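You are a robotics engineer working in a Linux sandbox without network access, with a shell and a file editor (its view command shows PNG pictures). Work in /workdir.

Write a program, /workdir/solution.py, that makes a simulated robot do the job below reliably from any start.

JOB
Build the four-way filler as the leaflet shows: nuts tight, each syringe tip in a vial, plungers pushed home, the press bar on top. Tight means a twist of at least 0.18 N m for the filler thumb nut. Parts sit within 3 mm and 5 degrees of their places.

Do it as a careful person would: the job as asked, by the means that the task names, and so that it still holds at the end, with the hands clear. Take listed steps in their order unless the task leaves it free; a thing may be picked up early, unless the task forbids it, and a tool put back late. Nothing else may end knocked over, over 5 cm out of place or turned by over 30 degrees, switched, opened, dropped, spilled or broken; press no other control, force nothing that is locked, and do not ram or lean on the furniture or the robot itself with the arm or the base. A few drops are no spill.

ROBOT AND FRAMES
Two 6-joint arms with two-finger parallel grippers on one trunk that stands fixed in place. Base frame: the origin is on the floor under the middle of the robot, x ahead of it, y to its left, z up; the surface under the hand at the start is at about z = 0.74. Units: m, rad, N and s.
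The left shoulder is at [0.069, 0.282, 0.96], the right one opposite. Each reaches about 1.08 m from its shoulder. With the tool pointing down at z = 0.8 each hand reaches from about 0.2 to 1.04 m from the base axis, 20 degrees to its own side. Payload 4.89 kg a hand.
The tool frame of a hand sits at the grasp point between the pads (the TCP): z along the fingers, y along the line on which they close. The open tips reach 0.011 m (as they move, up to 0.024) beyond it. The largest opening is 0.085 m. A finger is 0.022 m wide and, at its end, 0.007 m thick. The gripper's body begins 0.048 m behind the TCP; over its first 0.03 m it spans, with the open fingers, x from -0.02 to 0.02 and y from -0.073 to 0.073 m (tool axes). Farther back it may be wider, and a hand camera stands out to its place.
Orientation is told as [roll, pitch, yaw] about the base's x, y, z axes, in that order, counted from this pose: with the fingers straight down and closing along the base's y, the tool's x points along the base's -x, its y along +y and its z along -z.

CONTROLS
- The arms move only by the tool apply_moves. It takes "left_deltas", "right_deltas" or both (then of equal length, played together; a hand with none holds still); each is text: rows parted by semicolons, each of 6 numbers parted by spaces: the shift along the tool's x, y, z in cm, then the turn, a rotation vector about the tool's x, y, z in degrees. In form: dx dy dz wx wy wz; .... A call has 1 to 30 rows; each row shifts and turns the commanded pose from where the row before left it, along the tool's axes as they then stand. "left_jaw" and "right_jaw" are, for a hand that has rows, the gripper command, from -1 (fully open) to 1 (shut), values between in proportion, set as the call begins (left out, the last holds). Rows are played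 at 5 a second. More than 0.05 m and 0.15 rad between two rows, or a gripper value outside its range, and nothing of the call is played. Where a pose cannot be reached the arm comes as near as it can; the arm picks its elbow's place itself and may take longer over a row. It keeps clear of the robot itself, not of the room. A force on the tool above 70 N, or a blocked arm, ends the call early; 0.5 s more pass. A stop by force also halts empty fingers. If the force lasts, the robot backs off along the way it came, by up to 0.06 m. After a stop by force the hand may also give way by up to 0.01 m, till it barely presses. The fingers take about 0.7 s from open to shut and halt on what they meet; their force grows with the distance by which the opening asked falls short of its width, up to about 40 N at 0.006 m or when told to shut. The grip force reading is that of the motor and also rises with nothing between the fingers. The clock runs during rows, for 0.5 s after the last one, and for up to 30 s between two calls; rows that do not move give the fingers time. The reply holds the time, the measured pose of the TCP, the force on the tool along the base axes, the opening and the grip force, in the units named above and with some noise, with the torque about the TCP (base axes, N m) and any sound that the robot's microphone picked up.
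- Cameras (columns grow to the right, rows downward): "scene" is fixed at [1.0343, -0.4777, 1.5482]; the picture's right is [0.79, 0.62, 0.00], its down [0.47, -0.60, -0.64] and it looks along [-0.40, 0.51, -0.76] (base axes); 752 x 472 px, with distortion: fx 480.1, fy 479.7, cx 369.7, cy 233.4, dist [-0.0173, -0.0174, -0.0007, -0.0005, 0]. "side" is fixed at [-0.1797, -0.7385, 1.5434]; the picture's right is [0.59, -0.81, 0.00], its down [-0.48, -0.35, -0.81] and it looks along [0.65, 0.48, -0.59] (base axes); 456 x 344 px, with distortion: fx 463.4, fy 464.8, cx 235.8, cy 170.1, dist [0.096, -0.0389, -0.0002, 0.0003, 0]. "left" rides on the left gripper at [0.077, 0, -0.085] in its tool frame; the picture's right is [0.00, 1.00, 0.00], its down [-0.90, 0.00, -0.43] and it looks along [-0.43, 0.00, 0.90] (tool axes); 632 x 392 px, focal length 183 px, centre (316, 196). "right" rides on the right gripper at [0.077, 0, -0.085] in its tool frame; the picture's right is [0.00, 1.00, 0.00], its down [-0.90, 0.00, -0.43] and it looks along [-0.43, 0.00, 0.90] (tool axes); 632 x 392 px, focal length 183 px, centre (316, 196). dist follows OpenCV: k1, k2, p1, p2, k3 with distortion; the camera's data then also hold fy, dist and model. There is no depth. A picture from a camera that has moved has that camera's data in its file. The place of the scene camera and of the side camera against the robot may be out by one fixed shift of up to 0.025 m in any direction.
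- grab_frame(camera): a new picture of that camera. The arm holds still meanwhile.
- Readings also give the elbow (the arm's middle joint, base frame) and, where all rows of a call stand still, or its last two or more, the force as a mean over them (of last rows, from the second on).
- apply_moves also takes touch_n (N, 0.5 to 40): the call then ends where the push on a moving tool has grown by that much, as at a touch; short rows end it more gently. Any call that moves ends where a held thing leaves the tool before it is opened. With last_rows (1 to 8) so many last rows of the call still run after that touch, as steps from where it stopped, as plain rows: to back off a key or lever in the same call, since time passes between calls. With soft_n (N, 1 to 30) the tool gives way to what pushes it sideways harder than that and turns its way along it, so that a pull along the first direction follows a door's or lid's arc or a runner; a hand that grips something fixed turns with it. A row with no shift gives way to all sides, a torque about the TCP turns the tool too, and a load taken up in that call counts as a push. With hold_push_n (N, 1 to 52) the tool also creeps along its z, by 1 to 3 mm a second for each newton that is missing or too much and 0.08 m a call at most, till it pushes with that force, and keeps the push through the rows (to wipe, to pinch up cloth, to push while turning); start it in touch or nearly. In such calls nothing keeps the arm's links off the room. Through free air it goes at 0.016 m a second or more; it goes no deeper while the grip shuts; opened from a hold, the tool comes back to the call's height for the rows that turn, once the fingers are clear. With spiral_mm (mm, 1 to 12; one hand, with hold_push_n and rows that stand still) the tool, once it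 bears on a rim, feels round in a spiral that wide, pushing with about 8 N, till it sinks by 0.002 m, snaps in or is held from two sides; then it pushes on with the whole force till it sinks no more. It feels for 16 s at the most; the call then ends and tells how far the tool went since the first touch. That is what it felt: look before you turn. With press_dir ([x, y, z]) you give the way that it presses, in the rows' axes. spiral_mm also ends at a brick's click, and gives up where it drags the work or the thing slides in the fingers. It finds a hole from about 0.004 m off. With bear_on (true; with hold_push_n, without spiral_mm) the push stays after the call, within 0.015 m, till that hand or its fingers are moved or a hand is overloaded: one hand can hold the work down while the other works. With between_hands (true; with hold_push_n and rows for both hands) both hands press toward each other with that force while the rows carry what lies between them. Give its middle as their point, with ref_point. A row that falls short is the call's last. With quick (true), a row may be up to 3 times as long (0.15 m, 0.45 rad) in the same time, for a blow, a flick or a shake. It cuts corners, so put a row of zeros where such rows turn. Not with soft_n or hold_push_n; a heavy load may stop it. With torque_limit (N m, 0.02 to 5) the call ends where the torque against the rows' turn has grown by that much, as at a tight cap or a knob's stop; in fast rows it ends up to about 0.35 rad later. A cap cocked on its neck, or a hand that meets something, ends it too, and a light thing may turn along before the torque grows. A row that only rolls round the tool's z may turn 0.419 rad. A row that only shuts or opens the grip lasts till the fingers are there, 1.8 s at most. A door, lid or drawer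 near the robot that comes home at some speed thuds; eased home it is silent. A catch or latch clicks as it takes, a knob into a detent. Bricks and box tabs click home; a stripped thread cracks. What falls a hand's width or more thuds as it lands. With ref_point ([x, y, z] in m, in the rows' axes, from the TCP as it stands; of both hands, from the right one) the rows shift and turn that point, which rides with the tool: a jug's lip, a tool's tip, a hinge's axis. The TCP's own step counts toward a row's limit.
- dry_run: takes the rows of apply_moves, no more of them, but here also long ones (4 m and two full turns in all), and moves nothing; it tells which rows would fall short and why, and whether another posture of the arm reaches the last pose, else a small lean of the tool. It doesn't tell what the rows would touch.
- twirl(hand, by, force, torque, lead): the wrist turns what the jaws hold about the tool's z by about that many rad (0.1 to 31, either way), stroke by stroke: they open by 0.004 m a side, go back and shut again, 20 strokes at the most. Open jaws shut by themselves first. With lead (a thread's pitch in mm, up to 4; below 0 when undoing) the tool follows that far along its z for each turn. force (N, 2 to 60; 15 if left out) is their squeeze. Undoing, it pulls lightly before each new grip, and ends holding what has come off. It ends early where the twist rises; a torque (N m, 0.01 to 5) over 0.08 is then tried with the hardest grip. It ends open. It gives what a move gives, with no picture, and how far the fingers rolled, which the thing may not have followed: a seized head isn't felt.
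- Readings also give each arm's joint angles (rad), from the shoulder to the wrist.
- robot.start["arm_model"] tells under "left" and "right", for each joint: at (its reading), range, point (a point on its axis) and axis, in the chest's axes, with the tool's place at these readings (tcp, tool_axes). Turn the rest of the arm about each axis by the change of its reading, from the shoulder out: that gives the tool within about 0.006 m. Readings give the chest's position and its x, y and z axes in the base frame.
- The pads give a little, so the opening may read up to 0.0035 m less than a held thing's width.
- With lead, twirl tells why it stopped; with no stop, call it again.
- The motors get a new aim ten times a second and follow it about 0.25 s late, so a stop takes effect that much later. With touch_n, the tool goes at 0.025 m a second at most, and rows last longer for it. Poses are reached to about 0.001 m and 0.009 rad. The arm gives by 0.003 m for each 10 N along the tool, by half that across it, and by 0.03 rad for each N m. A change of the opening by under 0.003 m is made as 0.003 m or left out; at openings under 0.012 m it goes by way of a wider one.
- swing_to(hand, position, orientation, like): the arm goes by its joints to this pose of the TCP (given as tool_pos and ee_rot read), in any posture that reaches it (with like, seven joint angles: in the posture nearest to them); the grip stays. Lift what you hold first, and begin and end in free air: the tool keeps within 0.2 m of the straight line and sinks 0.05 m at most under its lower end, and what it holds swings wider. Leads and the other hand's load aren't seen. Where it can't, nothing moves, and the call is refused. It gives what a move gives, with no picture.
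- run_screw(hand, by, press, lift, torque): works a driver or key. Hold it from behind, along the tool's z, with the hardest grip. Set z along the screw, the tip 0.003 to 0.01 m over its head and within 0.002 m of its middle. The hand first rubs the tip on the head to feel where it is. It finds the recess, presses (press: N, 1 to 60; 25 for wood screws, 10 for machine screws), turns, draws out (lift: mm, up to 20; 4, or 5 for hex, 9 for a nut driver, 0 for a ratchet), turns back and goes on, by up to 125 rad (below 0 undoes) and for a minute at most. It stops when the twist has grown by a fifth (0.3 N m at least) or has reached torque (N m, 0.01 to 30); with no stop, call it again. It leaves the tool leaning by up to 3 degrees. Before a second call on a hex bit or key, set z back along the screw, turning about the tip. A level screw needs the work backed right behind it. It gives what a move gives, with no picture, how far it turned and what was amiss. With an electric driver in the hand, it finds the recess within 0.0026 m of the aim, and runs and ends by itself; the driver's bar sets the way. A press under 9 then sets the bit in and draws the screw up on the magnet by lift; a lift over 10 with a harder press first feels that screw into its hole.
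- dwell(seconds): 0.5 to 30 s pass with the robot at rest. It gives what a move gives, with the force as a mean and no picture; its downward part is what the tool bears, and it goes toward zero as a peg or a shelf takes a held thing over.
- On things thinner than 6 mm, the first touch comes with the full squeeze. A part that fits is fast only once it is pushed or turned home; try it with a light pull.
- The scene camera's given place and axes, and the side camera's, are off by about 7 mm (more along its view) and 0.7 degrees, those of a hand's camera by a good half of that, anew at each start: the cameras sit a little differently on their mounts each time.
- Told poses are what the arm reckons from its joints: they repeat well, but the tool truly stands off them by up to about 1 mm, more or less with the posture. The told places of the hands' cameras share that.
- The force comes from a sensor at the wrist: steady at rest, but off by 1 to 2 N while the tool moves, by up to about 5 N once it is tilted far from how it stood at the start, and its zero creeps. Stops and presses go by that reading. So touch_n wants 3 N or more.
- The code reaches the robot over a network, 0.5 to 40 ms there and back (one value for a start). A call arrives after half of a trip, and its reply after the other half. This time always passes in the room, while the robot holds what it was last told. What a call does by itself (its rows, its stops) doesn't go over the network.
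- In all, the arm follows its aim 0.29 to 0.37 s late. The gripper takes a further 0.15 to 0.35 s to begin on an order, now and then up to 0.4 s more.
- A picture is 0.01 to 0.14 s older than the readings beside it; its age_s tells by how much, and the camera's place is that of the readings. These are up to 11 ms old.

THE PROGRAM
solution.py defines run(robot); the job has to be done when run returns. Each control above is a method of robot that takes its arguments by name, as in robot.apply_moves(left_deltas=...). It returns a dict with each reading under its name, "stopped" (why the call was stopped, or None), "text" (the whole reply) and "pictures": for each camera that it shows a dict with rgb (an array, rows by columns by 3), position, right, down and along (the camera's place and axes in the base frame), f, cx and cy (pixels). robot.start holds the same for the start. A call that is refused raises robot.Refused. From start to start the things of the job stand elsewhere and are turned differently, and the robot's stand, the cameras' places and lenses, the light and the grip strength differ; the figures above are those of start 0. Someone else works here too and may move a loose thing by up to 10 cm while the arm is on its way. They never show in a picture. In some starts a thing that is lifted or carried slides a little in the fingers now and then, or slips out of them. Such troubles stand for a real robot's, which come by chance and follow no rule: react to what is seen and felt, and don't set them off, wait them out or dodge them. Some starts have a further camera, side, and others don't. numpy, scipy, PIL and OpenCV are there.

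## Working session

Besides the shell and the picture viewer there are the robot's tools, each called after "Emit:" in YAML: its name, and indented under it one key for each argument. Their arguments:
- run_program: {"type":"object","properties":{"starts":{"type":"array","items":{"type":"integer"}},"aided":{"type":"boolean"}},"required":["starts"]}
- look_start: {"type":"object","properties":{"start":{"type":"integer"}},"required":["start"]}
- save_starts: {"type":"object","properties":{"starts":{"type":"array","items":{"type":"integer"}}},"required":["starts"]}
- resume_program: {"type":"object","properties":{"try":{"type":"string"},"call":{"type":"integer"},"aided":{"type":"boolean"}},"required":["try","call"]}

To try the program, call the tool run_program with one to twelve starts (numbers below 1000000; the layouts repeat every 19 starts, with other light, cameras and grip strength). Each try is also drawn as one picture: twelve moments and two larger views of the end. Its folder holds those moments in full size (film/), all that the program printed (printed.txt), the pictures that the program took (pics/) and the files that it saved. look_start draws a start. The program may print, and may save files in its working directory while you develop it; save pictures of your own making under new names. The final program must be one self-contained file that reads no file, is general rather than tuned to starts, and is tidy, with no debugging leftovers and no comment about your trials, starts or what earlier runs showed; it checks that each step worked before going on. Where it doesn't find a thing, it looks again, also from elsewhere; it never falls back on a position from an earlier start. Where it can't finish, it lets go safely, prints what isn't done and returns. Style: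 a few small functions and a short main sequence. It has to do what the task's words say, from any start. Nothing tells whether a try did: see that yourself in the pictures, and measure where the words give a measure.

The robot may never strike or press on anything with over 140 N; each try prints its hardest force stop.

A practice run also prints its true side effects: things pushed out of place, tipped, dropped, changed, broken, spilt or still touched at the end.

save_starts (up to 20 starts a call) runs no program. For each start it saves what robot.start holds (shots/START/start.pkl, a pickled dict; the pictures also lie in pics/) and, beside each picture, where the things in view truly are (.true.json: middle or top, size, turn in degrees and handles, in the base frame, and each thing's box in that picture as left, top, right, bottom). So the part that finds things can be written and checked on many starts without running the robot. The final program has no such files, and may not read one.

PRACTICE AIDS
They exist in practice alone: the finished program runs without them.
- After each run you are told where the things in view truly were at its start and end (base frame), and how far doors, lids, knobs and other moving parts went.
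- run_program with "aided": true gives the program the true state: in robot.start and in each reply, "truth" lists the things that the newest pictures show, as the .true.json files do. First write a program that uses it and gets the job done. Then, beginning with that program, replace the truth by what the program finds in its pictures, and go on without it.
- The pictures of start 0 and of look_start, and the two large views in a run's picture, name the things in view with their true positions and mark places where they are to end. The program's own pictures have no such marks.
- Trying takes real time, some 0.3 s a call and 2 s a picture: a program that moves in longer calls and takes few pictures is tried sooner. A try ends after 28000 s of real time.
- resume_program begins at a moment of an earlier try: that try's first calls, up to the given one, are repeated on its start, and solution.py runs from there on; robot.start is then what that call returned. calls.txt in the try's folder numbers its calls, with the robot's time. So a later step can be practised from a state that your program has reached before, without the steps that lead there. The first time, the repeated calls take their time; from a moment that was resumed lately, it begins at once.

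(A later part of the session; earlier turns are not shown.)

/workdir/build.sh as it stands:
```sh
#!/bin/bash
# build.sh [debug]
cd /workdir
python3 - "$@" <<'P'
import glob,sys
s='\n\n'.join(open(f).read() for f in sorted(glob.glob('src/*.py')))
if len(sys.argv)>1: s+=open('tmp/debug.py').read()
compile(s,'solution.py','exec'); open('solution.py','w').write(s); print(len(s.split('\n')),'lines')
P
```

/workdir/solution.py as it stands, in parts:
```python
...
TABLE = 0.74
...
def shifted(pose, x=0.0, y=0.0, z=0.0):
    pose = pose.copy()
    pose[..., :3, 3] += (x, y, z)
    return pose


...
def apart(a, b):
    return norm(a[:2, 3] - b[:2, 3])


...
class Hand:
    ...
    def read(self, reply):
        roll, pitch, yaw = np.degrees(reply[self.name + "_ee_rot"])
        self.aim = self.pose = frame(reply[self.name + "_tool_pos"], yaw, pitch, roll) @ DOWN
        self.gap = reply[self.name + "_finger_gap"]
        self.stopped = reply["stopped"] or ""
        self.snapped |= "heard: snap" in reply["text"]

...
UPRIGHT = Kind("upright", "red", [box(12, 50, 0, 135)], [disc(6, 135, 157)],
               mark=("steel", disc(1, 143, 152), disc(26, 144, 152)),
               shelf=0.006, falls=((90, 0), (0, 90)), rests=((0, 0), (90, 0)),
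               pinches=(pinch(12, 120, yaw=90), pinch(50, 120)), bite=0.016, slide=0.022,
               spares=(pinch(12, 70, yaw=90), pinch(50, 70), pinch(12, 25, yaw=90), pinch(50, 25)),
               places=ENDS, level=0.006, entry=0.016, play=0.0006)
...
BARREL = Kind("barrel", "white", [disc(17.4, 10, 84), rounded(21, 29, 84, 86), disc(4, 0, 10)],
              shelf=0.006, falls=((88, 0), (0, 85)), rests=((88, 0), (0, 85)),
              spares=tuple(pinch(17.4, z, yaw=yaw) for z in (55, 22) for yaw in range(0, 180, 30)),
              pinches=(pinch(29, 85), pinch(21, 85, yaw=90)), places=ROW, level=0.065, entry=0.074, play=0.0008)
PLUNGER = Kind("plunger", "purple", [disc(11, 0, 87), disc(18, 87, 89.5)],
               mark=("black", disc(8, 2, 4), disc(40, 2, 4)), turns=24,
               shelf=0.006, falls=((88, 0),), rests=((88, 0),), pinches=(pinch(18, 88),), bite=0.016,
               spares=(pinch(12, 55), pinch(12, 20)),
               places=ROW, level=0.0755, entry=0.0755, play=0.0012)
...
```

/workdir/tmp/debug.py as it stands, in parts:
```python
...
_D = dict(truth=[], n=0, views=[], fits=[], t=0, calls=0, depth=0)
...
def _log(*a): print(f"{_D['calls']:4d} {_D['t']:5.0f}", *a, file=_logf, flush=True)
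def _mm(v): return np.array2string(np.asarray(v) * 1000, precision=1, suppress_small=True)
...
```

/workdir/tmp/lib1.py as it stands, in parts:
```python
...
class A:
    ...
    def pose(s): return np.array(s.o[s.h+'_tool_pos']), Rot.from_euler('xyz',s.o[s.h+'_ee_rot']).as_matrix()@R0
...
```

```bash
cd /workdir && cat > tmp/low.py <<'P'


# ---- practice harness: takes racked parts to stand 6 mm lower than they do
_L = dict(n={}, sink=False)
_choose0 = choose
def choose(bench, kind):
    n = _L['n'][kind] = _L['n'].get(kind, 0) + 1
    if kind in (UPRIGHT, BARREL, PLUNGER) and n == 1:
        goal = bench.base.pose @ bench.seat
        part = min((t for t in bench.things if t.kind is kind and t.seat is None), key=lambda t: apart(t.pose, goal))
        part.pose = shifted(part.pose, z=-0.006); _log('SUNK before choose', kind.name, _mm(part.pose[:3, 3]))
    part, grip = _choose0(bench, kind)
    if kind is UPRIGHT and n == 2:
        grip.start = shifted(grip.start, z=TABLE - grip.start[2, 3]); _log('SUNK after choose', _mm(grip.start[:3, 3]))
    return part, grip
P
cat >> tmp/debug.py <<'P'
_gauge = gauge
def gauge(hand, goal, entry, reach=0.0045):
    before = hand.hold
    try: _gauge(hand, goal, entry, reach)
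    finally: _log('  gauge', _mm((hand.pose @ hand.hold)[:3, 3] - (hand.pose @ before)[:3, 3]), _D['low'][-1:])
P
./build.sh debug && cat tmp/low.py >> solution.py && python3 -c "compile(open('solution.py').read(),'s','exec')"
```

```text
1568 lines
```

Emit:
run_program:
  starts: [67,14,73]
  aided: true

```text
start 67: the program ran to its end; ended at 3140 s after 1143 calls; force stops 0; side effects: none; picture: runs/042_start67/film.png
truly, at the start (base frame, m): filler base middle [0.833, -0.071, 0.751], turned -60.0 degrees; filler upright middle [0.915, -0.264, 0.824], turned -95.0 degrees; filler upright middle [0.909, -0.328, 0.824], turned -95.0 degrees; syringe plate middle [0.792, -0.393, 0.76], turned -92.0 degrees; glass vial middle [0.689, -0.056, 0.773], turned -131.0 degrees; syringe barrel middle [0.892, 0.295, 0.789], turned -92.0 degrees; glass vial middle [1.029, 0.161, 0.773], turned -19.0 degrees; syringe barrel middle [0.891, 0.247, 0.789], turned -92.0 degrees; glass vial middle [0.741, 0.378, 0.773], turned 54.0 degrees; syringe barrel middle [0.889, 0.2, 0.789], turned -92.0 degrees; glass vial middle [0.617, 0.049, 0.773], turned 133.0 degrees; syringe barrel middle [0.887, 0.152, 0.789], turned -92.0 degrees; press bar middle [0.71, -0.439, 0.765], turned 95.0 degrees; filler thumb nut middle [0.647, -0.224, 0.748], turned 13.0 degrees; filler thumb nut middle [0.583, -0.317, 0.748], turned 48.0 degrees; filler plunger middle [0.786, 0.3, 0.791], turned -82.0 degrees
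truly, at the end (base frame, m): filler base middle [0.833, -0.071, 0.751], turned -60.0 degrees; filler upright middle [0.781, 0.02, 0.824], turned -61.0 degrees; filler upright middle [0.886, -0.162, 0.824], turned -60.0 degrees; syringe plate middle [0.833, -0.071, 0.885], turned 121.0 degrees; glass vial middle [0.864, -0.123, 0.779], turned -25.0 degrees; syringe barrel middle [0.803, -0.019, 0.848], turned 121.0 degrees; glass vial middle [0.823, -0.054, 0.779], turned -52.0 degrees; syringe barrel middle [0.823, -0.054, 0.848], turned 121.0 degrees; glass vial middle [0.803, -0.019, 0.779], turned -3.0 degrees; syringe barrel middle [0.844, -0.088, 0.848], turned 121.0 degrees; glass vial middle [0.843, -0.089, 0.779], turned 137.0 degrees; syringe barrel middle [0.864, -0.122, 0.848], turned -59.0 degrees; press bar middle [0.834, -0.07, 0.909], turned 121.0 degrees; filler thumb nut middle [0.886, -0.162, 0.897], turned -131.0 degrees; filler thumb nut middle [0.781, 0.02, 0.897], turned 14.0 degrees; filler plunger middle [0.803, -0.019, 0.86], turned -166.0 degrees
Setback: the upright is not where it was
Setback: the hand met something over the upright
Setback: the upright did not go into its seat
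Setback: the upright is not where it was
Setback: the upright is not where it was

start 14: the program ran to its end; ended at 1774 s after 602 calls; force stops 0; side effects: none; picture: runs/042_start14/film.png
truly, at the start (base frame, m): filler base middle [0.701, -0.189, 0.751], turned -93.0 degrees; filler upright middle [0.772, -0.414, 0.824], turned -74.0 degrees; filler upright middle [0.789, -0.476, 0.824], turned -74.0 degrees; syringe plate middle [0.654, -0.517, 0.76], turned -102.0 degrees; glass vial middle [0.674, 0.297, 0.773], turned 3.0 degrees; syringe barrel middle [0.799, 0.257, 0.789], turned -91.0 degrees; glass vial middle [0.787, -0.031, 0.773], turned -61.0 degrees; syringe barrel middle [0.798, 0.209, 0.789], turned -91.0 degrees; glass vial middle [0.499, 0.0, 0.773], turned 25.0 degrees; syringe barrel middle [0.797, 0.161, 0.789], turned -91.0 degrees; glass vial middle [0.505, -0.061, 0.773], turned 42.0 degrees; syringe barrel middle [0.796, 0.113, 0.789], turned -91.0 degrees; press bar middle [0.527, -0.524, 0.749], turned 82.0 degrees; filler thumb nut middle [0.559, -0.007, 0.748], turned -127.0 degrees; filler thumb nut middle [0.818, -0.225, 0.748], turned -24.0 degrees; filler plunger middle [0.664, 0.172, 0.791], turned -97.0 degrees
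truly, at the end (base frame, m): filler base middle [0.701, -0.189, 0.751], turned -93.0 degrees; filler upright middle [0.696, -0.293, 0.824], turned -93.0 degrees; filler upright middle [0.705, -0.084, 0.824], turned -93.0 degrees; syringe plate middle [0.701, -0.189, 0.885], turned 88.0 degrees; glass vial middle [0.703, -0.129, 0.779], turned 33.0 degrees; syringe barrel middle [0.703, -0.129, 0.848], turned -93.0 degrees; glass vial middle [0.698, -0.249, 0.779], turned 125.0 degrees; syringe barrel middle [0.702, -0.168, 0.848], turned -93.0 degrees; glass vial middle [0.701, -0.169, 0.779], turned -14.0 degrees; syringe barrel middle [0.701, -0.209, 0.848], turned -93.0 degrees; glass vial middle [0.699, -0.209, 0.779], turned -78.0 degrees; syringe barrel middle [0.699, -0.248, 0.848], turned -92.0 degrees; press bar middle [0.7, -0.188, 0.909], turned 88.0 degrees; filler thumb nut middle [0.705, -0.084, 0.897], turned 62.0 degrees; filler thumb nut middle [0.696, -0.293, 0.897], turned 77.0 degrees; filler plunger middle [0.703, -0.129, 0.86], turned 116.0 degrees

start 73: the program ran to its end; ended at 2455 s after 859 calls; force stops 0; side effects: none; picture: runs/042_start73/film.png
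truly, at the start (base frame, m): filler base middle [0.76, 0.019, 0.751], turned -95.0 degrees; filler upright middle [0.851, -0.204, 0.824], turned -75.0 degrees; filler upright middle [0.867, -0.265, 0.824], turned -75.0 degrees; syringe plate middle [0.722, -0.307, 0.76], turned -91.0 degrees; glass vial middle [0.588, 0.2, 0.773], turned -172.0 degrees; syringe barrel middle [0.798, 0.356, 0.789], turned -86.0 degrees; glass vial middle [0.888, 0.514, 0.773], turned 3.0 degrees; syringe barrel middle [0.801, 0.308, 0.789], turned -86.0 degrees; glass vial middle [0.585, 0.135, 0.773], turned 141.0 degrees; syringe barrel middle [0.805, 0.26, 0.789], turned -86.0 degrees; glass vial middle [0.529, -0.056, 0.773], turned -48.0 degrees; syringe barrel middle [0.809, 0.212, 0.789], turned -86.0 degrees; press bar middle [0.889, -0.057, 0.749], turned 85.0 degrees; filler thumb nut middle [0.65, 0.029, 0.748], turned -16.0 degrees; filler thumb nut middle [0.86, 0.069, 0.748], turned -93.0 degrees; filler plunger middle [0.702, 0.442, 0.791], turned -93.0 degrees
truly, at the end (base frame, m): filler base middle [0.761, 0.019, 0.751], turned -95.0 degrees; filler upright middle [0.751, -0.086, 0.824], turned -95.0 degrees; filler upright middle [0.77, 0.124, 0.824], turned -96.0 degrees; syringe plate middle [0.76, 0.018, 0.885], turned -95.0 degrees; glass vial middle [0.763, 0.039, 0.779], turned -21.0 degrees; syringe barrel middle [0.766, 0.078, 0.848], turned -95.0 degrees; glass vial middle [0.767, 0.078, 0.779], turned 117.0 degrees; syringe barrel middle [0.762, 0.039, 0.848], turned 86.0 degrees; glass vial middle [0.759, -0.001, 0.779], turned -167.0 degrees; syringe barrel middle [0.759, -0.001, 0.848], turned 83.0 degrees; glass vial middle [0.755, -0.04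, 0.779], turned -168.0 degrees; syringe barrel middle [0.756, -0.041, 0.848], turned 85.0 degrees; press bar middle [0.761, 0.019, 0.909], turned -95.0 degrees; filler thumb nut middle [0.751, -0.086, 0.897], turned 34.0 degrees; filler thumb nut middle [0.77, 0.124, 0.897], turned 111.0 degrees; filler plunger middle [0.766, 0.078, 0.86], turned 18.0 degrees
Setback: the upright did not go into its seat
Setback: the upright did not stay in its seat
Setback: the fingers did not close on the upright
```

```bash
cd /workdir; for s in 67 14 73; do echo "=== $s"; awk '/mount ======== upright/{p=1} /mount ======== plate/{p=0} p' runs/042_start$s/log.txt | grep -v "found \(vial\|nut\|bar\|plate\|plunger\|barrel\)" | cut -c1-230; grep -A3 "SUNK before choose \(barrel\|plunger\)" runs/042_start$s/log.txt | cut -c1-200; done
```

```text
=== 67
 147   398 mount ======== upright -105
 147   398 SUNK before choose upright [ 915.9 -264.1  734. ]
 155   426   fit examine upright v47 sup 0.44 pl 0.07 moved[-1.2 -0.2  0. ] err[ -1.3  -0.3 -11.5] tilt 0.0/0 yaw -4.3
 155   426   found upright 0.66[,917.7,-252.5,807.5]L0 err[ 1.7 11.5 -5.5] tilt 0.0/0 yaw 24.3
 155   426 plan right w12 tilt 0/0 seated True short 0 from[ 917.7 -252.5  740. ] lean 0 to[ 886.3 -161.7  746. ]
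 157   435   fit pick upright v49 sup 0.03 pl 0.00 moved[-0.6  2.  -0. ] err[ -0.8   2.4 -62.5] tilt 0.0/0 yaw 64.1
 157   435 PRINT Setback: the upright is not where it was
 205   529   fit find_leaflet leaflet v70 sup 0.21 pl 0.22 moved[-21.7   8.   -0. ] 
 205   529   fit find_leaflet leaflet v70 sup 0.28 pl 0.18 moved[-7.1  4.5 -0. ] 
 205   529   fit find_leaflet leaflet v70 sup 0.70 pl 0.48 moved[ 3.7  5.5 -0. ] 
 205   529   fit find_leaflet leaflet v70 sup 0.70 pl 0.48 moved[-0.  0. -0.] 
 205   529   fit find upright v66 sup 0.08 pl 0.09 moved[ 0.1 -3.2 -0. ] err[  4.8  42.3 -15.5] tilt 0.0/27 yaw 28.7
 205   529   found upright 0.67[,908.9,-326.7,813.5]L0 
 244   621   fit find_leaflet leaflet v88 sup 0.12 pl 0.03 moved[-18.4  -0.2  -0. ] 
 244   621   fit find_leaflet leaflet v88 sup 0.11 pl 0.10 moved[-10.8  -6.2   0. ] 
 244   621   fit find_leaflet leaflet v88 sup 0.41 pl 0.28 moved[15.9 -7.7  0. ] 
 244   621   fit find_leaflet leaflet v88 sup 0.41 pl 0.28 moved[0. 0. 0.] 
 244   621   fit find upright v84 sup 0.08 pl 0.07 moved[ 1.7 -0.7 -0. ] err[  6.4  44.8 -15.5] tilt 0.0/27 yaw 32.5
 244   621   found upright 
 282   712   fit find_leaflet leaflet v106 sup 0.24 pl 0.22 moved[-19.    6.2  -0. ] 
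 282   712   fit find_leaflet leaflet v106 sup 0.28 pl 0.20 moved[-2.6  1.5  0. ] 
 282   712   fit find_leaflet leaflet v106 sup 0.68 pl 0.36 moved[ 2.7  1.6 -0. ] 
 282   712   fit find_leaflet leaflet v106 sup 0.68 pl 0.36 moved[-0.  0. -0.] 
 282   712   fit find upright v102 sup 0.07 pl 0.07 moved[ 0.3 -2.9  0. ] err[  5.   42.6 -15.5] tilt 0.0/27 yaw 29.5
 282   712   found upright 0.70[,908.7,-327.,,813.5]L0 
 282   712 mount ======== upright -105
 282   712 plan right w12 tilt 0/0 seated True short 0 from[ 908.7 -327.   746. ] lean 0 to[ 886.3 -161.7  746. ]
 282   712 SUNK after choose [ 908.7 -327.   740. ]
 284   734   fit pick upright v107 sup 0.28 pl 0.24 moved[ 9.8 -0.7  0. ] err[ 8.5  5.3 -6.5] tilt 0.0/5 yaw 16.2
 286   738 PRINT Setback: the hand met something over the upright
 334   832   fit find_leaflet leaflet v128 sup 0.70 pl 0.37 moved[-3.7 -5.2 -0. ] 
 334   832   fit find_leaflet leaflet v128 sup 0.70 pl 0.37 moved[26.1 -8.3 -0. ] 
 334   832   fit find_leaflet leaflet v128 sup 0.08 pl 0.05 moved[-5.8 -2.4  0. ] 
 334   832   fit find_leaflet leaflet v128 sup 0.70 pl 0.37 moved[-0. -0. -0.] 
 334   832   fit find upright v124 sup 0.23 pl 0.19 moved[-2.   1.3 -0. ] err[ 6.6  6.6 -6.5] tilt 0.0/5 yaw -0.3
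 334   832   found upright 0.87[,909.6,-336.9,813.5]L0 
 373   927   fit find_leaflet leaflet v146 sup 0.14 pl 0.06 moved[-22.4   6.1  -0. ] 
 373   927   fit find_leaflet leaflet v146 sup 0.14 pl 0.12 moved[-5.6  3.8 -0. ] 
 373   927   fit find_leaflet leaflet v146 sup 0.39 pl 0.27 moved[15.1 -4.5 -0. ] 
 373   927   fit find_leaflet leaflet v146 sup 0.39 pl 0.27 moved[ 0.1  0.  -0. ] 
 373   927   fit find upright v145 sup 0.21 pl 0.25 moved[-4.5  0.  -0. ] err[ 4.   5.4 -6.5] tilt 0.0/5 yaw 11.7
 373   927   found upright 0.64[,909.8,-334.4,813.5]L0 
 411  1017   fit find_leaflet leaflet v164 sup 0.67 pl 0.28 moved[-4.5 -5.3 -0. ] 
 411  1017   fit find_leaflet leaflet v164 sup 0.68 pl 0.28 moved[25.3 -8.4 -0. ] 
 411  1017   fit find_leaflet leaflet v164 sup 0.08 pl 0.01 moved[ -5.4 -11.7  -0. ] 
 411  1017   fit find_leaflet leaflet v164 sup 0.67 pl 0.28 moved[ 0.  0. -0.] 
 411  1017   fit find upright v160 sup 0.24 pl 0.31 moved[-3.7 -0.1 -0. ] err[ 4.8  5.3 -6.5] tilt 0.0/5 yaw 6.0
 411  1017   found upright 0.74[,909.9,-332.7,813.5]L0 
 411  1017 mount ======== upright -105
 411  1017 plan right w50 tilt 0/0 seated True short 0 from[ 909.9 -332.7  746. ] lean 0 to[ 886.3 -161.7  746. ]
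 413  1048   fit pick upright v165 sup 0.67 pl 0.46 moved[-0.2 -4.4 -0. ] err[-0.4 -4.1 -0.5] tilt 0.0/5 yaw -0.1
 416  1054 pick gap 50.0 off[-0.5  0.   0.8]
 419  1064   fit see_load upright v166 sup 0.35 pl 0.11 moved[-0.9  1.2 -0.6] err[-2.8  4.5 -1.1] tilt 2.9/4 yaw 0.1
 419  1064   fit track_base base v166 sup 1.00 pl 0.68 moved[-0.4 -0.1 -0. ] err[ 0.6  0.3 -0. ] tilt 0.0/0 yaw -0.1
 422  1075   gauge [ 0.  -0.   0.2] ['11.8!']
 532  1252   peck 55 4.7! 4.7! 4.5! .. 4.4! 4.4! 4.4!
 532  1252 PRINT Setback: the upright did not go into its seat
 536  1262   fit see_load upright v167 sup 0.84 pl 0.79 moved[0.6 5.  0.8] err[ 0.5 -0.  -0. ] tilt 5.0/4 yaw 0.0
 540  1278   peck 1 1.0! ..
 540  1278   in at [0. 0. 0.]
 541  1280 release 27.6! F[0.4, -1.4, 1.0] M[0.08, 0.02, 0.01]
 591  1378   fit find_leaflet leaflet v188 sup 0.74 pl 0.45 moved[-3.  -3.1 -0. ] 
 591  1378   fit find_leaflet leaflet v188 sup 0.73 pl 0.45 moved[26.8 -6.3 -0. ] 
 591  1378   fit find_leaflet leaflet v188 sup 0.08 pl 0.05 moved[ 0.3 -1.1 -0. ] 
 591  1378   fit find_leaflet leaflet v188 sup 0.74 pl 0.45 moved[-0. -0. -0.] 
 591  1378   fit find upright v184 sup 0.14 pl 0.13 moved[ 0.3 -2.7 -0. ] err[ 8.7 66.3 81.1] tilt 0.1/99 yaw -0.2
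 591  1378   found upright 1.39[,908.2,-434.9,745.8]L90 
 630  1472   fit find_leaflet leaflet v206 sup 0.24 pl 0.25 moved[-23.4   3.4   0. ] 
 630  1472   fit find_leaflet leaflet v206 sup 0.26 pl 0.29 moved[ 3.6  4.8 -0. ] 
 630  1472   fit find_leaflet leaflet v206 sup 0.68 pl 0.32 moved[ 1.9  4.  -0. ] 
 630  1472   fit find_leaflet leaflet v206 sup 0.67 pl 0.32 moved[-0. -0. -0.] 
 630  1472   fit find upright v197 sup 0.14 pl 0.19 moved[ 0.4 -2.7 -0. ] err[ 8.8 66.4 81.1] tilt 0.1/99 yaw -0.2
 630  1472   found upright 1.27[,902.2,-436.4,757.9]L102 0.70[,886.6,-418.,,778.7]L102 
 630  1472 mount ======== upright -105
 636  1508   fit examine upright v209 sup 0.38 pl 0.14 moved[-1.4  0.4  1.4] err[-17.  -22.5  12.5] tilt 98.8/99 yaw -89.8
 636  1508   fit examine upright v209 sup 0.13 pl 0.03 moved[-3.   1.5 -2.3] err[-19.  -22.1  22.2] tilt 90.0/99 yaw 89.2
 636  1508   found upright 
 636  1508 PRINT Setback: the upright is not where it was
 684  1606   fit find_leaflet leaflet v230 sup 0.77 pl 0.45 moved[-2.8 -6.1 -0. ] 
 684  1606   fit find_leaflet leaflet v230 sup 0.77 pl 0.45 moved[27.  -9.2 -0. ] 
 684  1606   fit find_leaflet leaflet v230 sup 0.07 pl 0.03 moved[-4.  -2.4 -0. ] 
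 684  1606   fit find_leaflet leaflet v230 sup 0.77 pl 0.45 moved[ 0. -0. -0.] 
 684  1606   fit find upright v226 sup 0.35 pl 0.34 moved[-0.4  2.5  0.5] err[-16.  -20.3  11.6] tilt 98.5/99 yaw -90.0
 684  1606   fit find upright v226 sup 0.22 pl 0.27 moved[-5.6  7.1  0.1] err[-21.3 -14.1  23.3] tilt 90.0/99 yaw 86.7
 684  1606   found upright 1.39[,907.8,-435.,,746.1]L90 
 723  1697   fit find_leaflet leaflet v248 sup 0.26 pl 0.18 moved[-18.3   7.7   0. ] 
 723  1697   fit find_leaflet leaflet v248 sup 0.31 pl 0.24 moved[-1.5  4.3  0. ] 
 723  1697   fit find_leaflet leaflet v248 sup 0.74 pl 0.30 moved[-0.3  3.9 -0. ] 
 723  1697   fit find_leaflet leaflet v248 sup 0.74 pl 0.30 moved[ 0. -0. -0.] 
 723  1697   fit find upright v238 sup 0.41 pl 0.35 moved[-0.9  2.2  1.3] err[-16.5 -20.6  12.4] tilt 98.5/99 yaw 89.9
 723  1697   fit find upright v238 sup 0.17 pl 0.26 moved[ 1.6  2.6 -8.5] err[-14.4 -18.9  15.4] tilt 90.0/99 yaw 86.9
 723  1697   found upright 1.38[,906.7,-434.7,754.4]L98 0.62[,890.,-392.2,771.2]L82 
 723  1697 mount ======== upright -105
 731  1740   fit examine upright v251 sup 0.51 pl 0.68 moved[-0.5 -0.3  1.6] err[-0.8  0.1  8.1] tilt 99.6/90 yaw 81.7
 731  1740   fit examine upright v251 sup 0.20 pl 0.17 moved[-1.4  4.2 -1.1] err[-3.   3.3 20.1] tilt 90.0/90 yaw 45.7
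 731  1740   found upright 1.43[,907.9,-435.,,746.1]L90 err[0.6 0.1 0.1] tilt 90.0/90 yaw -75.1
 731  1740 plan right w50 tilt 30/60 seated True short 0 from[ 915.8 -368.   746.1] lean 90 to[ 886.1 -161.7  746. ]
 734  1755   fit pick upright v252 sup 0.62 pl 0.70 moved[-0.   0.3 -0. ] err[0.6 0.3 0.1] tilt 90.0/90 yaw -71.2
 737  1762 pick gap 50.0 off[-0.   0.   0.7]
 740  1770   fit see_load upright v253 sup 0.95 pl 0.61 moved[ 0.5 -1.  -0.4] err[-0.6 -0.6 -0.2] tilt 0.4/0 yaw -0.2
 740  1770   fit track_base base v253 sup 1.00 pl 0.33 moved[-0.4  0.3 -0. ] err[ 0.3  0.5 -0. ] tilt 0.0/0 yaw -0.1
 743  1781   gauge [-0.  -0.   0.5] ['11.5!']
 753  1797   peck 5 3.4! 3.4! 4.6! .. 4.3! 0.6
 753  1797   in at [ 0.3 -0.5  0. ]
 754  1800 release 6.7! F[0.6, 0.5, 1.8] M[-0.01, 0.05, -0.13]
 757  1803   fit in_seat upright v254 sup 0.88 pl 0.65 moved[ 0.5 -1.1  0.6] err[ 0.4 -0.7  1.1] tilt 0.0/0 yaw -1.3
 757  1803 in_seat True
 757  1803 mount ======== upright 105
 763  1820   fit examine upright v256 sup 0.08 pl 0.00 moved[-7.8  0.8  6.9] err[ 136.2 -124.5   32.3] tilt 89.5/90 yaw -4.4
 763  1820   fit examine upright v256 sup 0.07 pl 0.00 moved[1.  0.3 0.6] err[ 137.2 -124.2   32.2] tilt 90.0/90 yaw -4.2
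 763  1820   found upright 
 763  1820 PRINT Setback: the upright is not where it was
 811  1916   fit find_leaflet leaflet v278 sup 0.72 pl 0.39 moved[-3.1 -5.8 -0. ] 
 811  1916   fit find_leaflet leaflet v278 sup 0.72 pl 0.39 moved[26.8 -9.  -0. ] 
 811  1916   fit find_leaflet leaflet v278 sup 0.08 pl 0.05 moved[-0.3 -2.9 -0. ] 
 811  1916   fit find_leaflet leaflet v278 sup 0.72 pl 0.39 moved[ 0.  0. -0.] 
 811  1916   fit find upright v278 sup 0.03 pl -0.00 moved[-2.9 -7.7  2. ] err[ 141.3 -133.1   27.3] tilt 90.0/90 yaw -5.8
 811  1916   fit find upright v278 sup 0.04 pl -0.00 moved[-3.7  0.1  5. ] err[ 137.2 -133.    32.3] tilt 90.0/90 yaw -3.6
 811  1916   found upright 1.66[,748.,-245.8,746.8]L90 0.86[,727.3,-245.5,770.6]L90 err[ 0.9 -0.8  0.8] tilt 90.0/90 yaw 56.6
 811  1916 mount ======== upright 105
 818  1955   fit examine upright v281 sup 0.94 pl 0.92 moved[-1.1  0.9 -0.8] err[-0.2  0.   0.1] tilt 90.1/90 yaw 12.9
 818  1955   fit examine upright v281 sup 0.94 pl 0.92 moved[ 0.1  0.  -0. ] err[-0.2  0.   0.1] tilt 90.0/90 yaw -7.5
 818  1955   found upright 1.87[,746.9,-245.,,746.1]L90 err[-0.2  0.   0.1] tilt 90.0/90 yaw -7.5
 818  1955 plan right w50 tilt 30/60 seated False short 0 from[ 747.4 -177.5  746.1] lean 90 to[ 756. -632.  740.]
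 820  1966   fit pick upright v282 sup 0.99 pl 0.82 moved[-0.3 -0.9 -0. ] err[-0.5 -0.9  0.1] tilt 90.0/90 yaw 67.3
 823  1972 pick gap 50.0 off[0.2 0.  0.7]
 826  1980   fit see_load upright v283 sup 0.87 pl 0.48 moved[-0.7 -0.6 -0.8] err[-1.  -0.1 -0.5] tilt 0.4/0 yaw 0.0
 828  1990 release -0.4 4.4! F[2.9, -2.2, 2.9] M[0.32, 0.02, -0.44]
 838  2017   fit examine upright v286 sup 0.86 pl 0.64 moved[0.  0.1 0. ] err[ 0.1  0.4 -0.1] tilt 0.2/0 yaw -0.1
 838  2017   found upright 1.52[,756.2,-631.5,807.5]L0 err[0.2 0.5 0.5] tilt 0.0/0 yaw -0.3
 838  2017 plan right w12 tilt 0/0 seated True short 0 from[ 756.2 -631.5  740. ] lean 0 to[781.2  20.4 746. ]
 840  2028   fit pick upright v287 sup 1.00 pl 0.92 moved[-0.1  0.5  0. ] err[0.1 1.  0.5] tilt 0.0/0 yaw -0.5
 843  2035 pick gap 12.1 off[-0.5  0.  -1. ]
 845  2041   fit see_load upright v288 sup 0.80 pl 0.86 moved[-0.5 -0.2 -0.2] err[-0.8 -0.2  2.1] tilt 0.3/0 yaw -0.2
 845  2041   fit track_base base v288 sup 0.96 pl 0.76 moved[ 0.1 -0.6  0. ] err[ 0.6 -0.2 -0. ] tilt 0.0/0 yaw -0.1
 848  2052   gauge [ 0.   0.  -2.8] ['14.8!']
 850  2056   peck 1 0.5 ..
 850  2056   in at [0. 0. 0.]
 851  2058 release 6.9! F[2.1, -0.6, 1.8] M[0.11, 0.34, 0.01]
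 854  2061   fit in_seat upright v289 sup 1.00 pl 0.90 moved[ 0.1 -0.5 -0.9] err[ 0.4  0.6 -0.4] tilt 0.0/0 yaw -0.1
 854  2061 in_seat True
 923  2563 SUNK before choose barrel [887.4 152.4 740. ]
 931  2589   fit examine barrel v307 sup 0.45 pl 0.31 moved[-0.2  0.1  0. ] err[ 0.2  0.5 -6. ] tilt 0.0/0 yaw -5.9
 931  2589   found barrel 1.32[887.,152.2,793.,]L0 err[0.  0.2 0. ] tilt 0.0/0 yaw 4.8
 931  2589 plan left w29 tilt 30/30 seated True short 13 from[887.  152.2 746. ] lean 0 to[ 863.3 -122.6  805. ]
--
 986  2724 SUNK before choose plunger [806.5 158.2 740. ]
 993  2743   fit examine plunger v322 sup 0.44 pl 0.42 moved[-0.3 -0.9  0. ] err[  20.2 -142.7   -6.2] tilt 0.0/0
 993  2743   found plunger 1.18[806.5,157.8,789.5]L0 err[  20.5 -142.2   -0.2] tilt 0.0/0
 993  2743 plan right w18 tilt 15/15 seated True short 7 from[806.5 157.8 746. ] lean 0 to[ 864.1 -122.2  815.5]
=== 14
 157   398 mount ======== upright -105
 157   398 SUNK before choose upright [ 771.8 -414.5  740. ]
 167   435   fit examine upright v51 sup 0.46 pl 0.72 moved[-0.2  0.1  0. ] err[-0.4 -0.4 -5.5] tilt 0.0/0 yaw -2.3
 167   435   found upright 1.19[,771.6,-414.4,807.5]L0 err[-0.4 -0.4 -5.5] tilt 0.0/0 yaw -2.3
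 167   435 plan right w12 tilt 0/0 seated True short 0 from[ 771.6 -414.4  740. ] lean 0 to[ 695.8 -293.9  746. ]
 169   445   fit pick upright v52 sup 1.00 pl 0.84 moved[3.5 0.6 0. ] err[ 3.1  0.2 -5.5] tilt 0.0/0 yaw -0.1
 172   452 pick gap 11.9 off[ 0.3  0.  -0.4]
 174   455   fit see_load upright v53 sup 0.76 pl 0.84 moved[-0.3 -0.3  0.3] err[ 0.9 -0.7 -5.1] tilt 0.3/0 yaw 0.5
 174   455   fit track_base base v53 sup 0.89 pl 0.66 moved[-0.1 -0.6 -0. ] err[-0.6 -0.7  0. ] tilt 0.0/0 yaw 0.6
 177   467   gauge [0. 0. 6.] ['6.0!']
 179   471   peck 1 0.2 ..
 179   471   in at [0. 0. 0.]
 180   473 release 7.1! F[0.7, -0.6, 0.8] M[0.05, 0.0, 0.02]
 183   476   fit in_seat upright v54 sup 1.00 pl 0.88 moved[-0.6  0.2 -1.5] err[ 0.3 -0.1 -1. ] tilt 0.0/0 yaw 0.4
 183   476 in_seat True
 183   476 mount ======== upright 105
 183   476 plan right w12 tilt 0/0 seated True short 0 from[ 790.  -476.1  746. ] lean 0 to[705.  -84.4 746. ]
 183   476 SUNK after choose [ 790.  -476.1  740. ]
 185   479   fit pick upright v55 sup 1.00 pl 0.90 moved[2.7 0.8 0. ] err[ 3.7  0.7 -5.5] tilt 0.0/0 yaw 0.1
 188   487 pick gap 11.9 off[-0.9  0.  -1.3]
 190   493   fit see_load upright v56 sup 0.72 pl 0.75 moved[-0.3  0.2 -0. ] err[ 2.1  0.4 -6. ] tilt 0.2/0 yaw 0.4
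 190   493   fit track_base base v56 sup 0.89 pl 0.70 moved[ 0.5  0.3 -0. ] err[-0.  -0.1  0. ] tilt 0.0/0 yaw 0.5
 193   505   gauge [-0.   0.   5.6] ['6.4!']
 213   538   gauge [-0.   0.  -4.1] ['8.6!']
 305   690   peck 56 4.1! 4.2! 3.9! .. 2.9! 2.7! 0.2
 305   690   in at [2.1 0.6 4.1]
 306   692 release 6.7! F[0.3, 0.5, 2.3] M[-0.16, -0.16, 0.02]
 309   695   fit in_seat upright v57 sup 0.99 pl 0.91 moved[ 0.9 -0.1 -1.2] err[ 1.2 -0.4 -0.7] tilt 0.0/0 yaw 0.3
 309   695 in_seat True
 381  1194 SUNK before choose barrel [795.5 112.  740. ]
 388  1212   fit examine barrel v74 sup 0.43 pl 0.45 moved[-0.6  0.5  0. ] err[-1.1 -0.4 -6. ] tilt 0.0/0 yaw -0.3
 388  1212   found barrel 1.43[795.7,112.7,793.,]L0 err[-0.3 -0.3  0. ] tilt 0.0/0 yaw 0.1
 388  1212 plan right w29 tilt 15/15 seated True short 11 from[795.7 112.7 746. ] lean 0 to[ 698.  -249.5  805. ]
--
 445  1358 SUNK before choose plunger [646.1  28.8 740. ]
 452  1376   fit examine plunger v90 sup 0.56 pl 0.41 moved[ 0.4 -0.2  0. ] err[ -17.5 -143.4   -6.2] tilt 0.0/0
 452  1376   found plunger 1.28[646.5,28.6,789.5]L0 err[ -17.5 -143.4   -0.2] tilt 0.0/0
 452  1376 plan right w18 tilt 0/0 seated True short 5 from[646.5  28.6 746. ] lean 0 to[ 698.1 -249.   815.5]
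=== 73
 131   345 mount ======== upright -105
 131   345 SUNK before choose upright [ 850.5 -203.5  740. ]
 141   382   fit examine upright v45 sup 0.52 pl 0.56 moved[0.3 0.  0. ] err[-0.2  0.5 -5.5] tilt 0.0/0 yaw -0.2
 141   382   found upright 1.53[,850.6,-203.5,813.5]L0 err[-0.4  0.5  0.5] tilt 0.0/0 yaw 0.1
 141   382 plan right w12 tilt 0/0 seated True short 0 from[ 850.6 -203.5  746. ] lean 0 to[750.6 -86.6 746. ]
 143   392   fit pick upright v46 sup 0.98 pl 0.86 moved[ 0.  -0.2 -0. ] err[-0.4  0.3  0.5] tilt 0.0/0 yaw 0.4
 146   399 pick gap 11.9 off[0.2 0.  0.9]
 148   402   fit see_load upright v47 sup 0.90 pl 0.89 moved[-0.1 -0.  -0.3] err[-0.1  0.3 -0.4] tilt 0.4/0 yaw 0.6
 148   402   fit track_base base v47 sup 1.00 pl 0.61 moved[-0.5  0.8 -0. ] err[ 0.1 -0.3  0. ] tilt 0.0/0 yaw -0.4
 151   414   gauge [ 0.   0.  -0.1] ['12.1!']
 155   420   peck 2 4.4! 0.3 ..
 155   420   in at [-0.3  0.5  0. ]
 156   423 release 7.0! F[0.3, 0.7, 1.8] M[-0.11, 0.04, 0.01]
 159   426   fit in_seat upright v48 sup 1.00 pl 0.92 moved[ 2.6  0.7 -3.5] err[ 3.  -0.5 -3. ] tilt 0.0/0 yaw -0.5
 159   426 in_seat False
 165   445   fit in_seat upright v51 sup 0.93 pl 0.78 moved[ 0.1  0.9 -0.4] err[ 0.5 -0.3  0.1] tilt 0.0/0 yaw -0.5
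 165   445 in_seat True
 165   445 mount ======== upright 105
 165   445 plan right w12 tilt 15/15 seated True short 0 from[ 867.3 -265.4  746. ] lean 0 to[770.3 122.9 746. ]
 165   445 SUNK after choose [ 867.3 -265.4  740. ]
 167   451   fit pick upright v52 sup 0.99 pl 0.87 moved[6.1 1.8 0. ] err[ 6.4  1.4 -5.5] tilt 0.0/0 yaw 0.3
 170   458 pick gap 11.9 off[-0.  0. -1.]
 172   463   fit see_load upright v53 sup 0.91 pl 0.87 moved[-1.7  0.1 -0. ] err[ 4.2  0.1 -5.4] tilt 0.7/0 yaw -0.4
 172   463   fit track_base base v53 sup 0.95 pl 0.61 moved[ 0.5  0.5 -0. ] err[ 0.9 -0.1  0. ] tilt 0.0/0 yaw -0.4
 175   476   gauge [0.  0.  5.8] ['6.2!']
 233   571   gauge [ 0.  0. -4.] ['8.5!']
 289   665   peck 57 4.3! 4.2! 4.4! .. 3.5! 3.5! 3.3!
 289   665 PRINT Setback: the upright did not go into its seat
 292   671   fit see_load upright v54 sup 0.94 pl 0.85 moved[-1.9 -0.5 -0.6] err[ 1.4  0.6 -1.7] tilt 1.4/1 yaw 0.3
 293   674 release 32.9! F[0.8, 1.0, 2.1] M[-0.13, 0.13, -0.03]
 343   771   fit find_leaflet leaflet v75 sup 0.76 pl 0.58 moved[-2.2 -4.3  0. ] 
 343   771   fit find_leaflet leaflet v75 sup 0.76 pl 0.58 moved[27.6 -7.4  0. ] 
 343   771   fit find_leaflet leaflet v75 sup 0.10 pl 0.06 moved[-7.1 -4.4  0. ] 
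 343   771   fit find_leaflet leaflet v75 sup 0.76 pl 0.58 moved[0. 0. 0.] 
 343   771   fit find upright v71 sup 0.08 pl -0.00 moved[1.7 5.  0. ] err[82.6 37.2 34.6] tilt 0.3/103 yaw -1.7
 343   771   found upright 1.65[,803.7,-292.9,786.7]L77 err[20.9  6.2  5.2] tilt 76.8/103 yaw -0.2
 343   771 mount ======== upright 105
 350   815   fit examine upright v78 sup 0.93 pl 0.52 moved[ 0.1  0.3 -0.4] err[21.   6.4  4.8] tilt 76.7/103 yaw -0.3
 350   815   fit examine upright v78 sup 0.34 pl 0.25 moved[-1.7 -0.9  7.6] err[21.3  6.1 -5.7] tilt 90.0/103 yaw -0.2
 350   815   found upright 1.45[,803.7,-292.6,786.3]L77 err[21.   6.4  4.8] tilt 76.7/103 yaw -0.3
 350   815 plan right w12 tilt 17/60 seated True short 0 from[ 740.9 -311.6  770.7] lean 77 to[770.5 123.1 746. ]
 352   826   fit pick upright v79 sup 1.00 pl 0.85 moved[-0.4 -0.2  0. ] err[20.6  6.3  4.8] tilt 76.7/103 yaw -0.1
 355   833 pick gap 11.9 off[-0.7  0.  -0.3]
 358   842   fit see_load upright v80 sup 0.85 pl 0.77 moved[-0.2  0.   0.1] err[ 1.5  0.5 22.4] tilt 0.3/180 yaw -0.3
 358   842   fit track_base base v80 sup 0.98 pl 0.30 moved[ 0.5  0.4 -0. ] err[ 1.1 -0.   0. ] tilt 0.0/0 yaw -0.5
 360   848   gauge [  0.    0.  -22.8] ['34.8!']
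 362   851   peck 1 -0.4 ..
 362   851   in at [0. 0. 0.]
 363   854 release 7.0! F[3.8, 0.6, 4.5] M[0.09, 0.58, -0.14]
 364   856   * apply_moves  [763.8 124.3 892.1] heard: thud
 366   857   fit in_seat upright v81 sup 0.06 pl 0.01 moved[-3.5 -2.3 -3.4] err[-117.6  -17.    75.1] tilt 0.0/90 yaw 21.8
 366   857 in_seat False
 375   886   fit in_seat upright v84 sup 0.03 pl 0.10 moved[-1.4  2.2  0.1] err[-115.6  -12.5   78.6] tilt 0.0/90 yaw 28.3
 375   886 in_seat False
 375   886 PRINT Setback: the upright did not stay in its seat
 385   913   fit in_seat upright v87 sup 0.04 pl 0.12 moved[-1.2  2.9  3.3] err[-115.4  -11.8   81.8] tilt 0.0/90 yaw 27.1
 385   913 in_seat False
 424   986   fit find_leaflet leaflet v105 sup 0.74 pl 0.57 moved[-2.2 -2.3 -0. ] 
 424   986   fit find_leaflet leaflet v105 sup 0.74 pl 0.57 moved[27.7 -5.4 -0. ] 
 424   986   fit find_leaflet leaflet v105 sup 0.10 pl 0.06 moved[-7.  -2.8  0. ] 
 424   986   fit find_leaflet leaflet v105 sup 0.74 pl 0.57 moved[-0. -0. -0.] 
 424   986   fit find upright v95 sup 0.07 pl 0.05 moved[-1.6 -4.   0. ] err[-115.8  -18.7   78.5] tilt 0.0/90 yaw 26.8
 424   986   found upright 1.80[891.9,145.6,746.8]L90 0.93[880.1,153.,775.,]L90 err[ 0.1 -1.1  0.8] tilt 90.0/90 yaw -1.7
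 424   986 mount ======== upright 105
 432  1036   fit examine upright v107 sup 0.92 pl 0.91 moved[-0.3 -0.3 -0.3] err[-0.1 -1.4  0.4] tilt 90.2/90 yaw -81.1
 432  1036   fit examine upright v107 sup 0.93 pl 0.92 moved[ 0.   0.1 -0.2] err[-0.1 -1.3  0.5] tilt 90.0/90 yaw -30.2
 432  1036   found upright 1.86[891.7,145.3,746.5]L90 err[-0.1 -1.3  0.5] tilt 90.0/90 yaw -30.2
 432  1036 plan left w50 tilt 45/45 seated False short 0 from[933.4 198.4 746.5] lean 90 to[796. 562. 740.]
 435  1057   fit pick upright v109 sup 1.00 pl 0.86 moved[0.1 0.1 0. ] err[-0.  -1.3  0.5] tilt 90.0/90 yaw -31.6
 438  1064 pick gap 50.0 off[-0.7  0.   1.2]
 440  1070   fit see_load upright v110 sup 0.82 pl 0.79 moved[ 1.2 -0.1  0.5] err[ 2.2 -0.5  0.1] tilt 2.1/0 yaw -0.0
 441  1074 release 0.8 36.6! F[1.9, -1.0, -1.3] M[0.16, -0.18, 0.06]
 443  1077 plan left w12 tilt 0/0 seated True short 0 from[796.4 562.5 771.6] lean 0 to[770.8 123.3 746. ]
 445  1083   fit pick upright v111 sup 0.76 pl 0.21 moved[-0.6 -6.8 -0. ] err[-0.  -7.5 32.1] tilt 0.3/0 yaw 0.8
 449  1091 PRINT Setback: the fingers did not close on the upright
 497  1185   fit find_leaflet leaflet v132 sup 0.75 pl 0.55 moved[-2.3 -2.3  0. ] 
 497  1185   fit find_leaflet leaflet v132 sup 0.75 pl 0.55 moved[27.5 -5.4  0. ] 
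 497  1185   fit find_leaflet leaflet v132 sup 0.09 pl 0.06 moved[-2.1 -1.2  0. ] 
 497  1185   fit find_leaflet leaflet v132 sup 0.75 pl 0.55 moved[0. 0. 0.] 
 497  1185   fit find upright v119 sup 0.89 pl 0.93 moved[ 0.1  6.3 -0. ] err[ 1.1 -0.2  0.6] tilt 0.3/0 yaw -0.3
 497  1185   found upright 1.86[796.2,561.6,807.5]L0 err[ 1.2 -0.4  0.5] tilt 0.0/0 yaw -0.3
 497  1185 mount ======== upright 105
 505  1230   fit examine upright v133 sup 0.88 pl 0.60 moved[ 0.2 -0.  -0. ] err[ 1.4 -0.4  0.5] tilt 0.0/0 yaw -0.0
 505  1230   found upright 1.50[796.4,561.6,807.5]L0 err[ 1.4 -0.4  0.5] tilt 0.0/0 yaw -0.0
 505  1230 plan left w12 tilt 0/0 seated True short 0 from[796.4 561.6 740. ] lean 0 to[770.8 123.3 746. ]
 507  1240   fit pick upright v136 sup 1.00 pl 0.88 moved[-0.  -0.7 -0. ] err[ 1.4 -1.   0.5] tilt 0.0/0 yaw -0.0
 510  1247 pick gap 11.9 off[ 0.2  0.  -0.7]
 512  1254   fit see_load upright v137 sup 0.84 pl 0.78 moved[ 0.2  0.2 -0.1] err[-0.2 -1.  -0.4] tilt 0.1/0 yaw -0.4
 512  1254   fit track_base base v137 sup 0.84 pl 0.68 moved[0.8 0.3 0. ] err[1.7 0.1 0. ] tilt 0.0/0 yaw -0.4
 515  1265   gauge [-0.   0.   0.1] ['11.9!']
 537  1300   peck 11 4.4! 3.7! 4.1! .. 4.4! 3.7! 0.4
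 537  1300   in at [-0.9 -0.5  0. ]
 538  1303 release 7.0! F[1.4, -0.8, -0.7] M[0.03, 0.15, 0.02]
 541  1306   fit in_seat upright v138 sup 0.99 pl 0.86 moved[ 0.7 -1.4 -1.5] err[ 0.9 -1.9 -1. ] tilt 0.0/0 yaw -0.6
 541  1306 in_seat True
 616  1816 SUNK before choose barrel [808.9 211.2 740. ]
 623  1836   fit examine barrel v155 sup 0.42 pl 0.44 moved[-0.   0.1  0. ] err[-0.2 -0.6 -6. ] tilt 0.0/0 yaw 3.4
 623  1836   found barrel 1.52[808.9,211.3,793.,]L0 err[-0.1 -0.7  0. ] tilt 0.0/0 yaw 0.4
 623  1836 plan left w29 tilt 0/0 seated True short 8 from[808.9 211.3 746. ] lean 0 to[755.4 -41.2 805. ]
--
 681  1982 SUNK before choose plunger [696.8 297.  740. ]
 689  2005   fit examine plunger v171 sup 0.41 pl 0.38 moved[-0.3  0.3  0. ] err[  -5.6 -144.7   -6.2] tilt 0.0/0
 689  2005   found plunger 1.35[696.3,297.1,789.5]L0 err[  -5.7 -144.9   -0.2] tilt 0.0/0
 689  2005 plan left w18 tilt 0/0 seated True short 5 from[696.3 297.1 746. ] lean 0 to[755.6 -42.2 815.5]
```

```bash
cd /workdir && cat tmp/t13.py; head -60 runs/042_start67/log.txt | grep "found upright"; head -60 runs/041_start67/log.txt | grep "found upright"; sed -n 438,443p runs/042_start73/calls.txt | cut -c1-300; grep -h "found upright" runs/*/log.txt | grep -c "807\.5" 
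```

```text
import sys; sys.path.insert(0,'/workdir/tmp')
from data import *
m=lib('a','b','c','d','e')
def load(kind):
    S=[];Rs={}
    for e in pickle.load(open('tmp/exam.pkl','rb')):
        if e['kind']!=kind: continue
        R=Rs.get(e['run']) or Rs.setdefault(e['run'],Run(m,e['run']))
        vs=[R.view(i) for i in e['views']]
        T=[t for v in vs for t in v.truth or [] if t['name'].split()[-1]==kind]
        if not T: continue
        t=min(T,key=lambda t:np.linalg.norm(t['centre']-e['start'][:3,3]))
        if np.linalg.norm(t['centre']-e['start'][:3,3])>.04+.06*(kind!='nut'): continue
        for v in vs: v.cover([m.Thing(R.K[k],p) for k,p,s in e['things']])
        S.append((e,vs,t))
    return S
if __name__=='__main__':
    S=load('nut'); print(len(S),[t['tilt'] for e,v,t in S])
    for lo,hub,dia,top in ((8,12.5,26,16),(7,13,26,16),(6,13,26,16),(6,13,25.5,16),(6,13,25,16),(7,13,25.5,16),(7,13,25,16)):
        K=m.Kind('nut','brass',[m.disc(dia,lo,top),m.disc(hub,0,lo)]); r=[]
        for e,vs,t in S:
            if t['tilt']==0:
                p,s=m.fit(vs,K,m.frame((*t['centre'][:2],t['centre'][2]-.008)),m.FLAT); q,s2=m.fit(vs,K,p,m.ANYHOW); r.append((s,(p[2,3]-.74)*1000,m.lean(q),s2))
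        r=np.array(r); print(lo,hub,dia,'sup',np.percentile(r[:,0],[0,25,50]).round(2),'z',np.percentile(r[:,1],[0,50,100]).round(1),'lean',np.percentile(r[:,2],[50,100]).round(1),'free',np.median(r[:,3]).round(2))
  39    71   found upright 1.43[,916.3,-263.8,813.5]L0 1.32[,910.6,-327.8,813.5]L0 
  64   157   found upright 1.23[,909.7,-328.2,813.5]L0 
  64   157   found upright 1.23[,909.7,-328.2,813.5]L0 1.21[,915.9,-264.1,807.5]L0 
  39    71   found upright 1.42[,916.7,-264.,,813.5]L0 1.33[,911.,-328.,,813.5]L0 
  64   158   found upright 1.21[,909.4,-328.1,813.5]L0 
  64   158   found upright 1.21[,909.4,-328.1,813.5]L0 1.18[,915.9,-264.1,807.5]L0 
438 1064.1 s apply_moves
439 1070.5 s apply_moves
440 1070.5 s grab_frame
441 1073.7 s apply_moves
442 1075.5 s apply_moves
443 1076.8 s apply_moves
24
```

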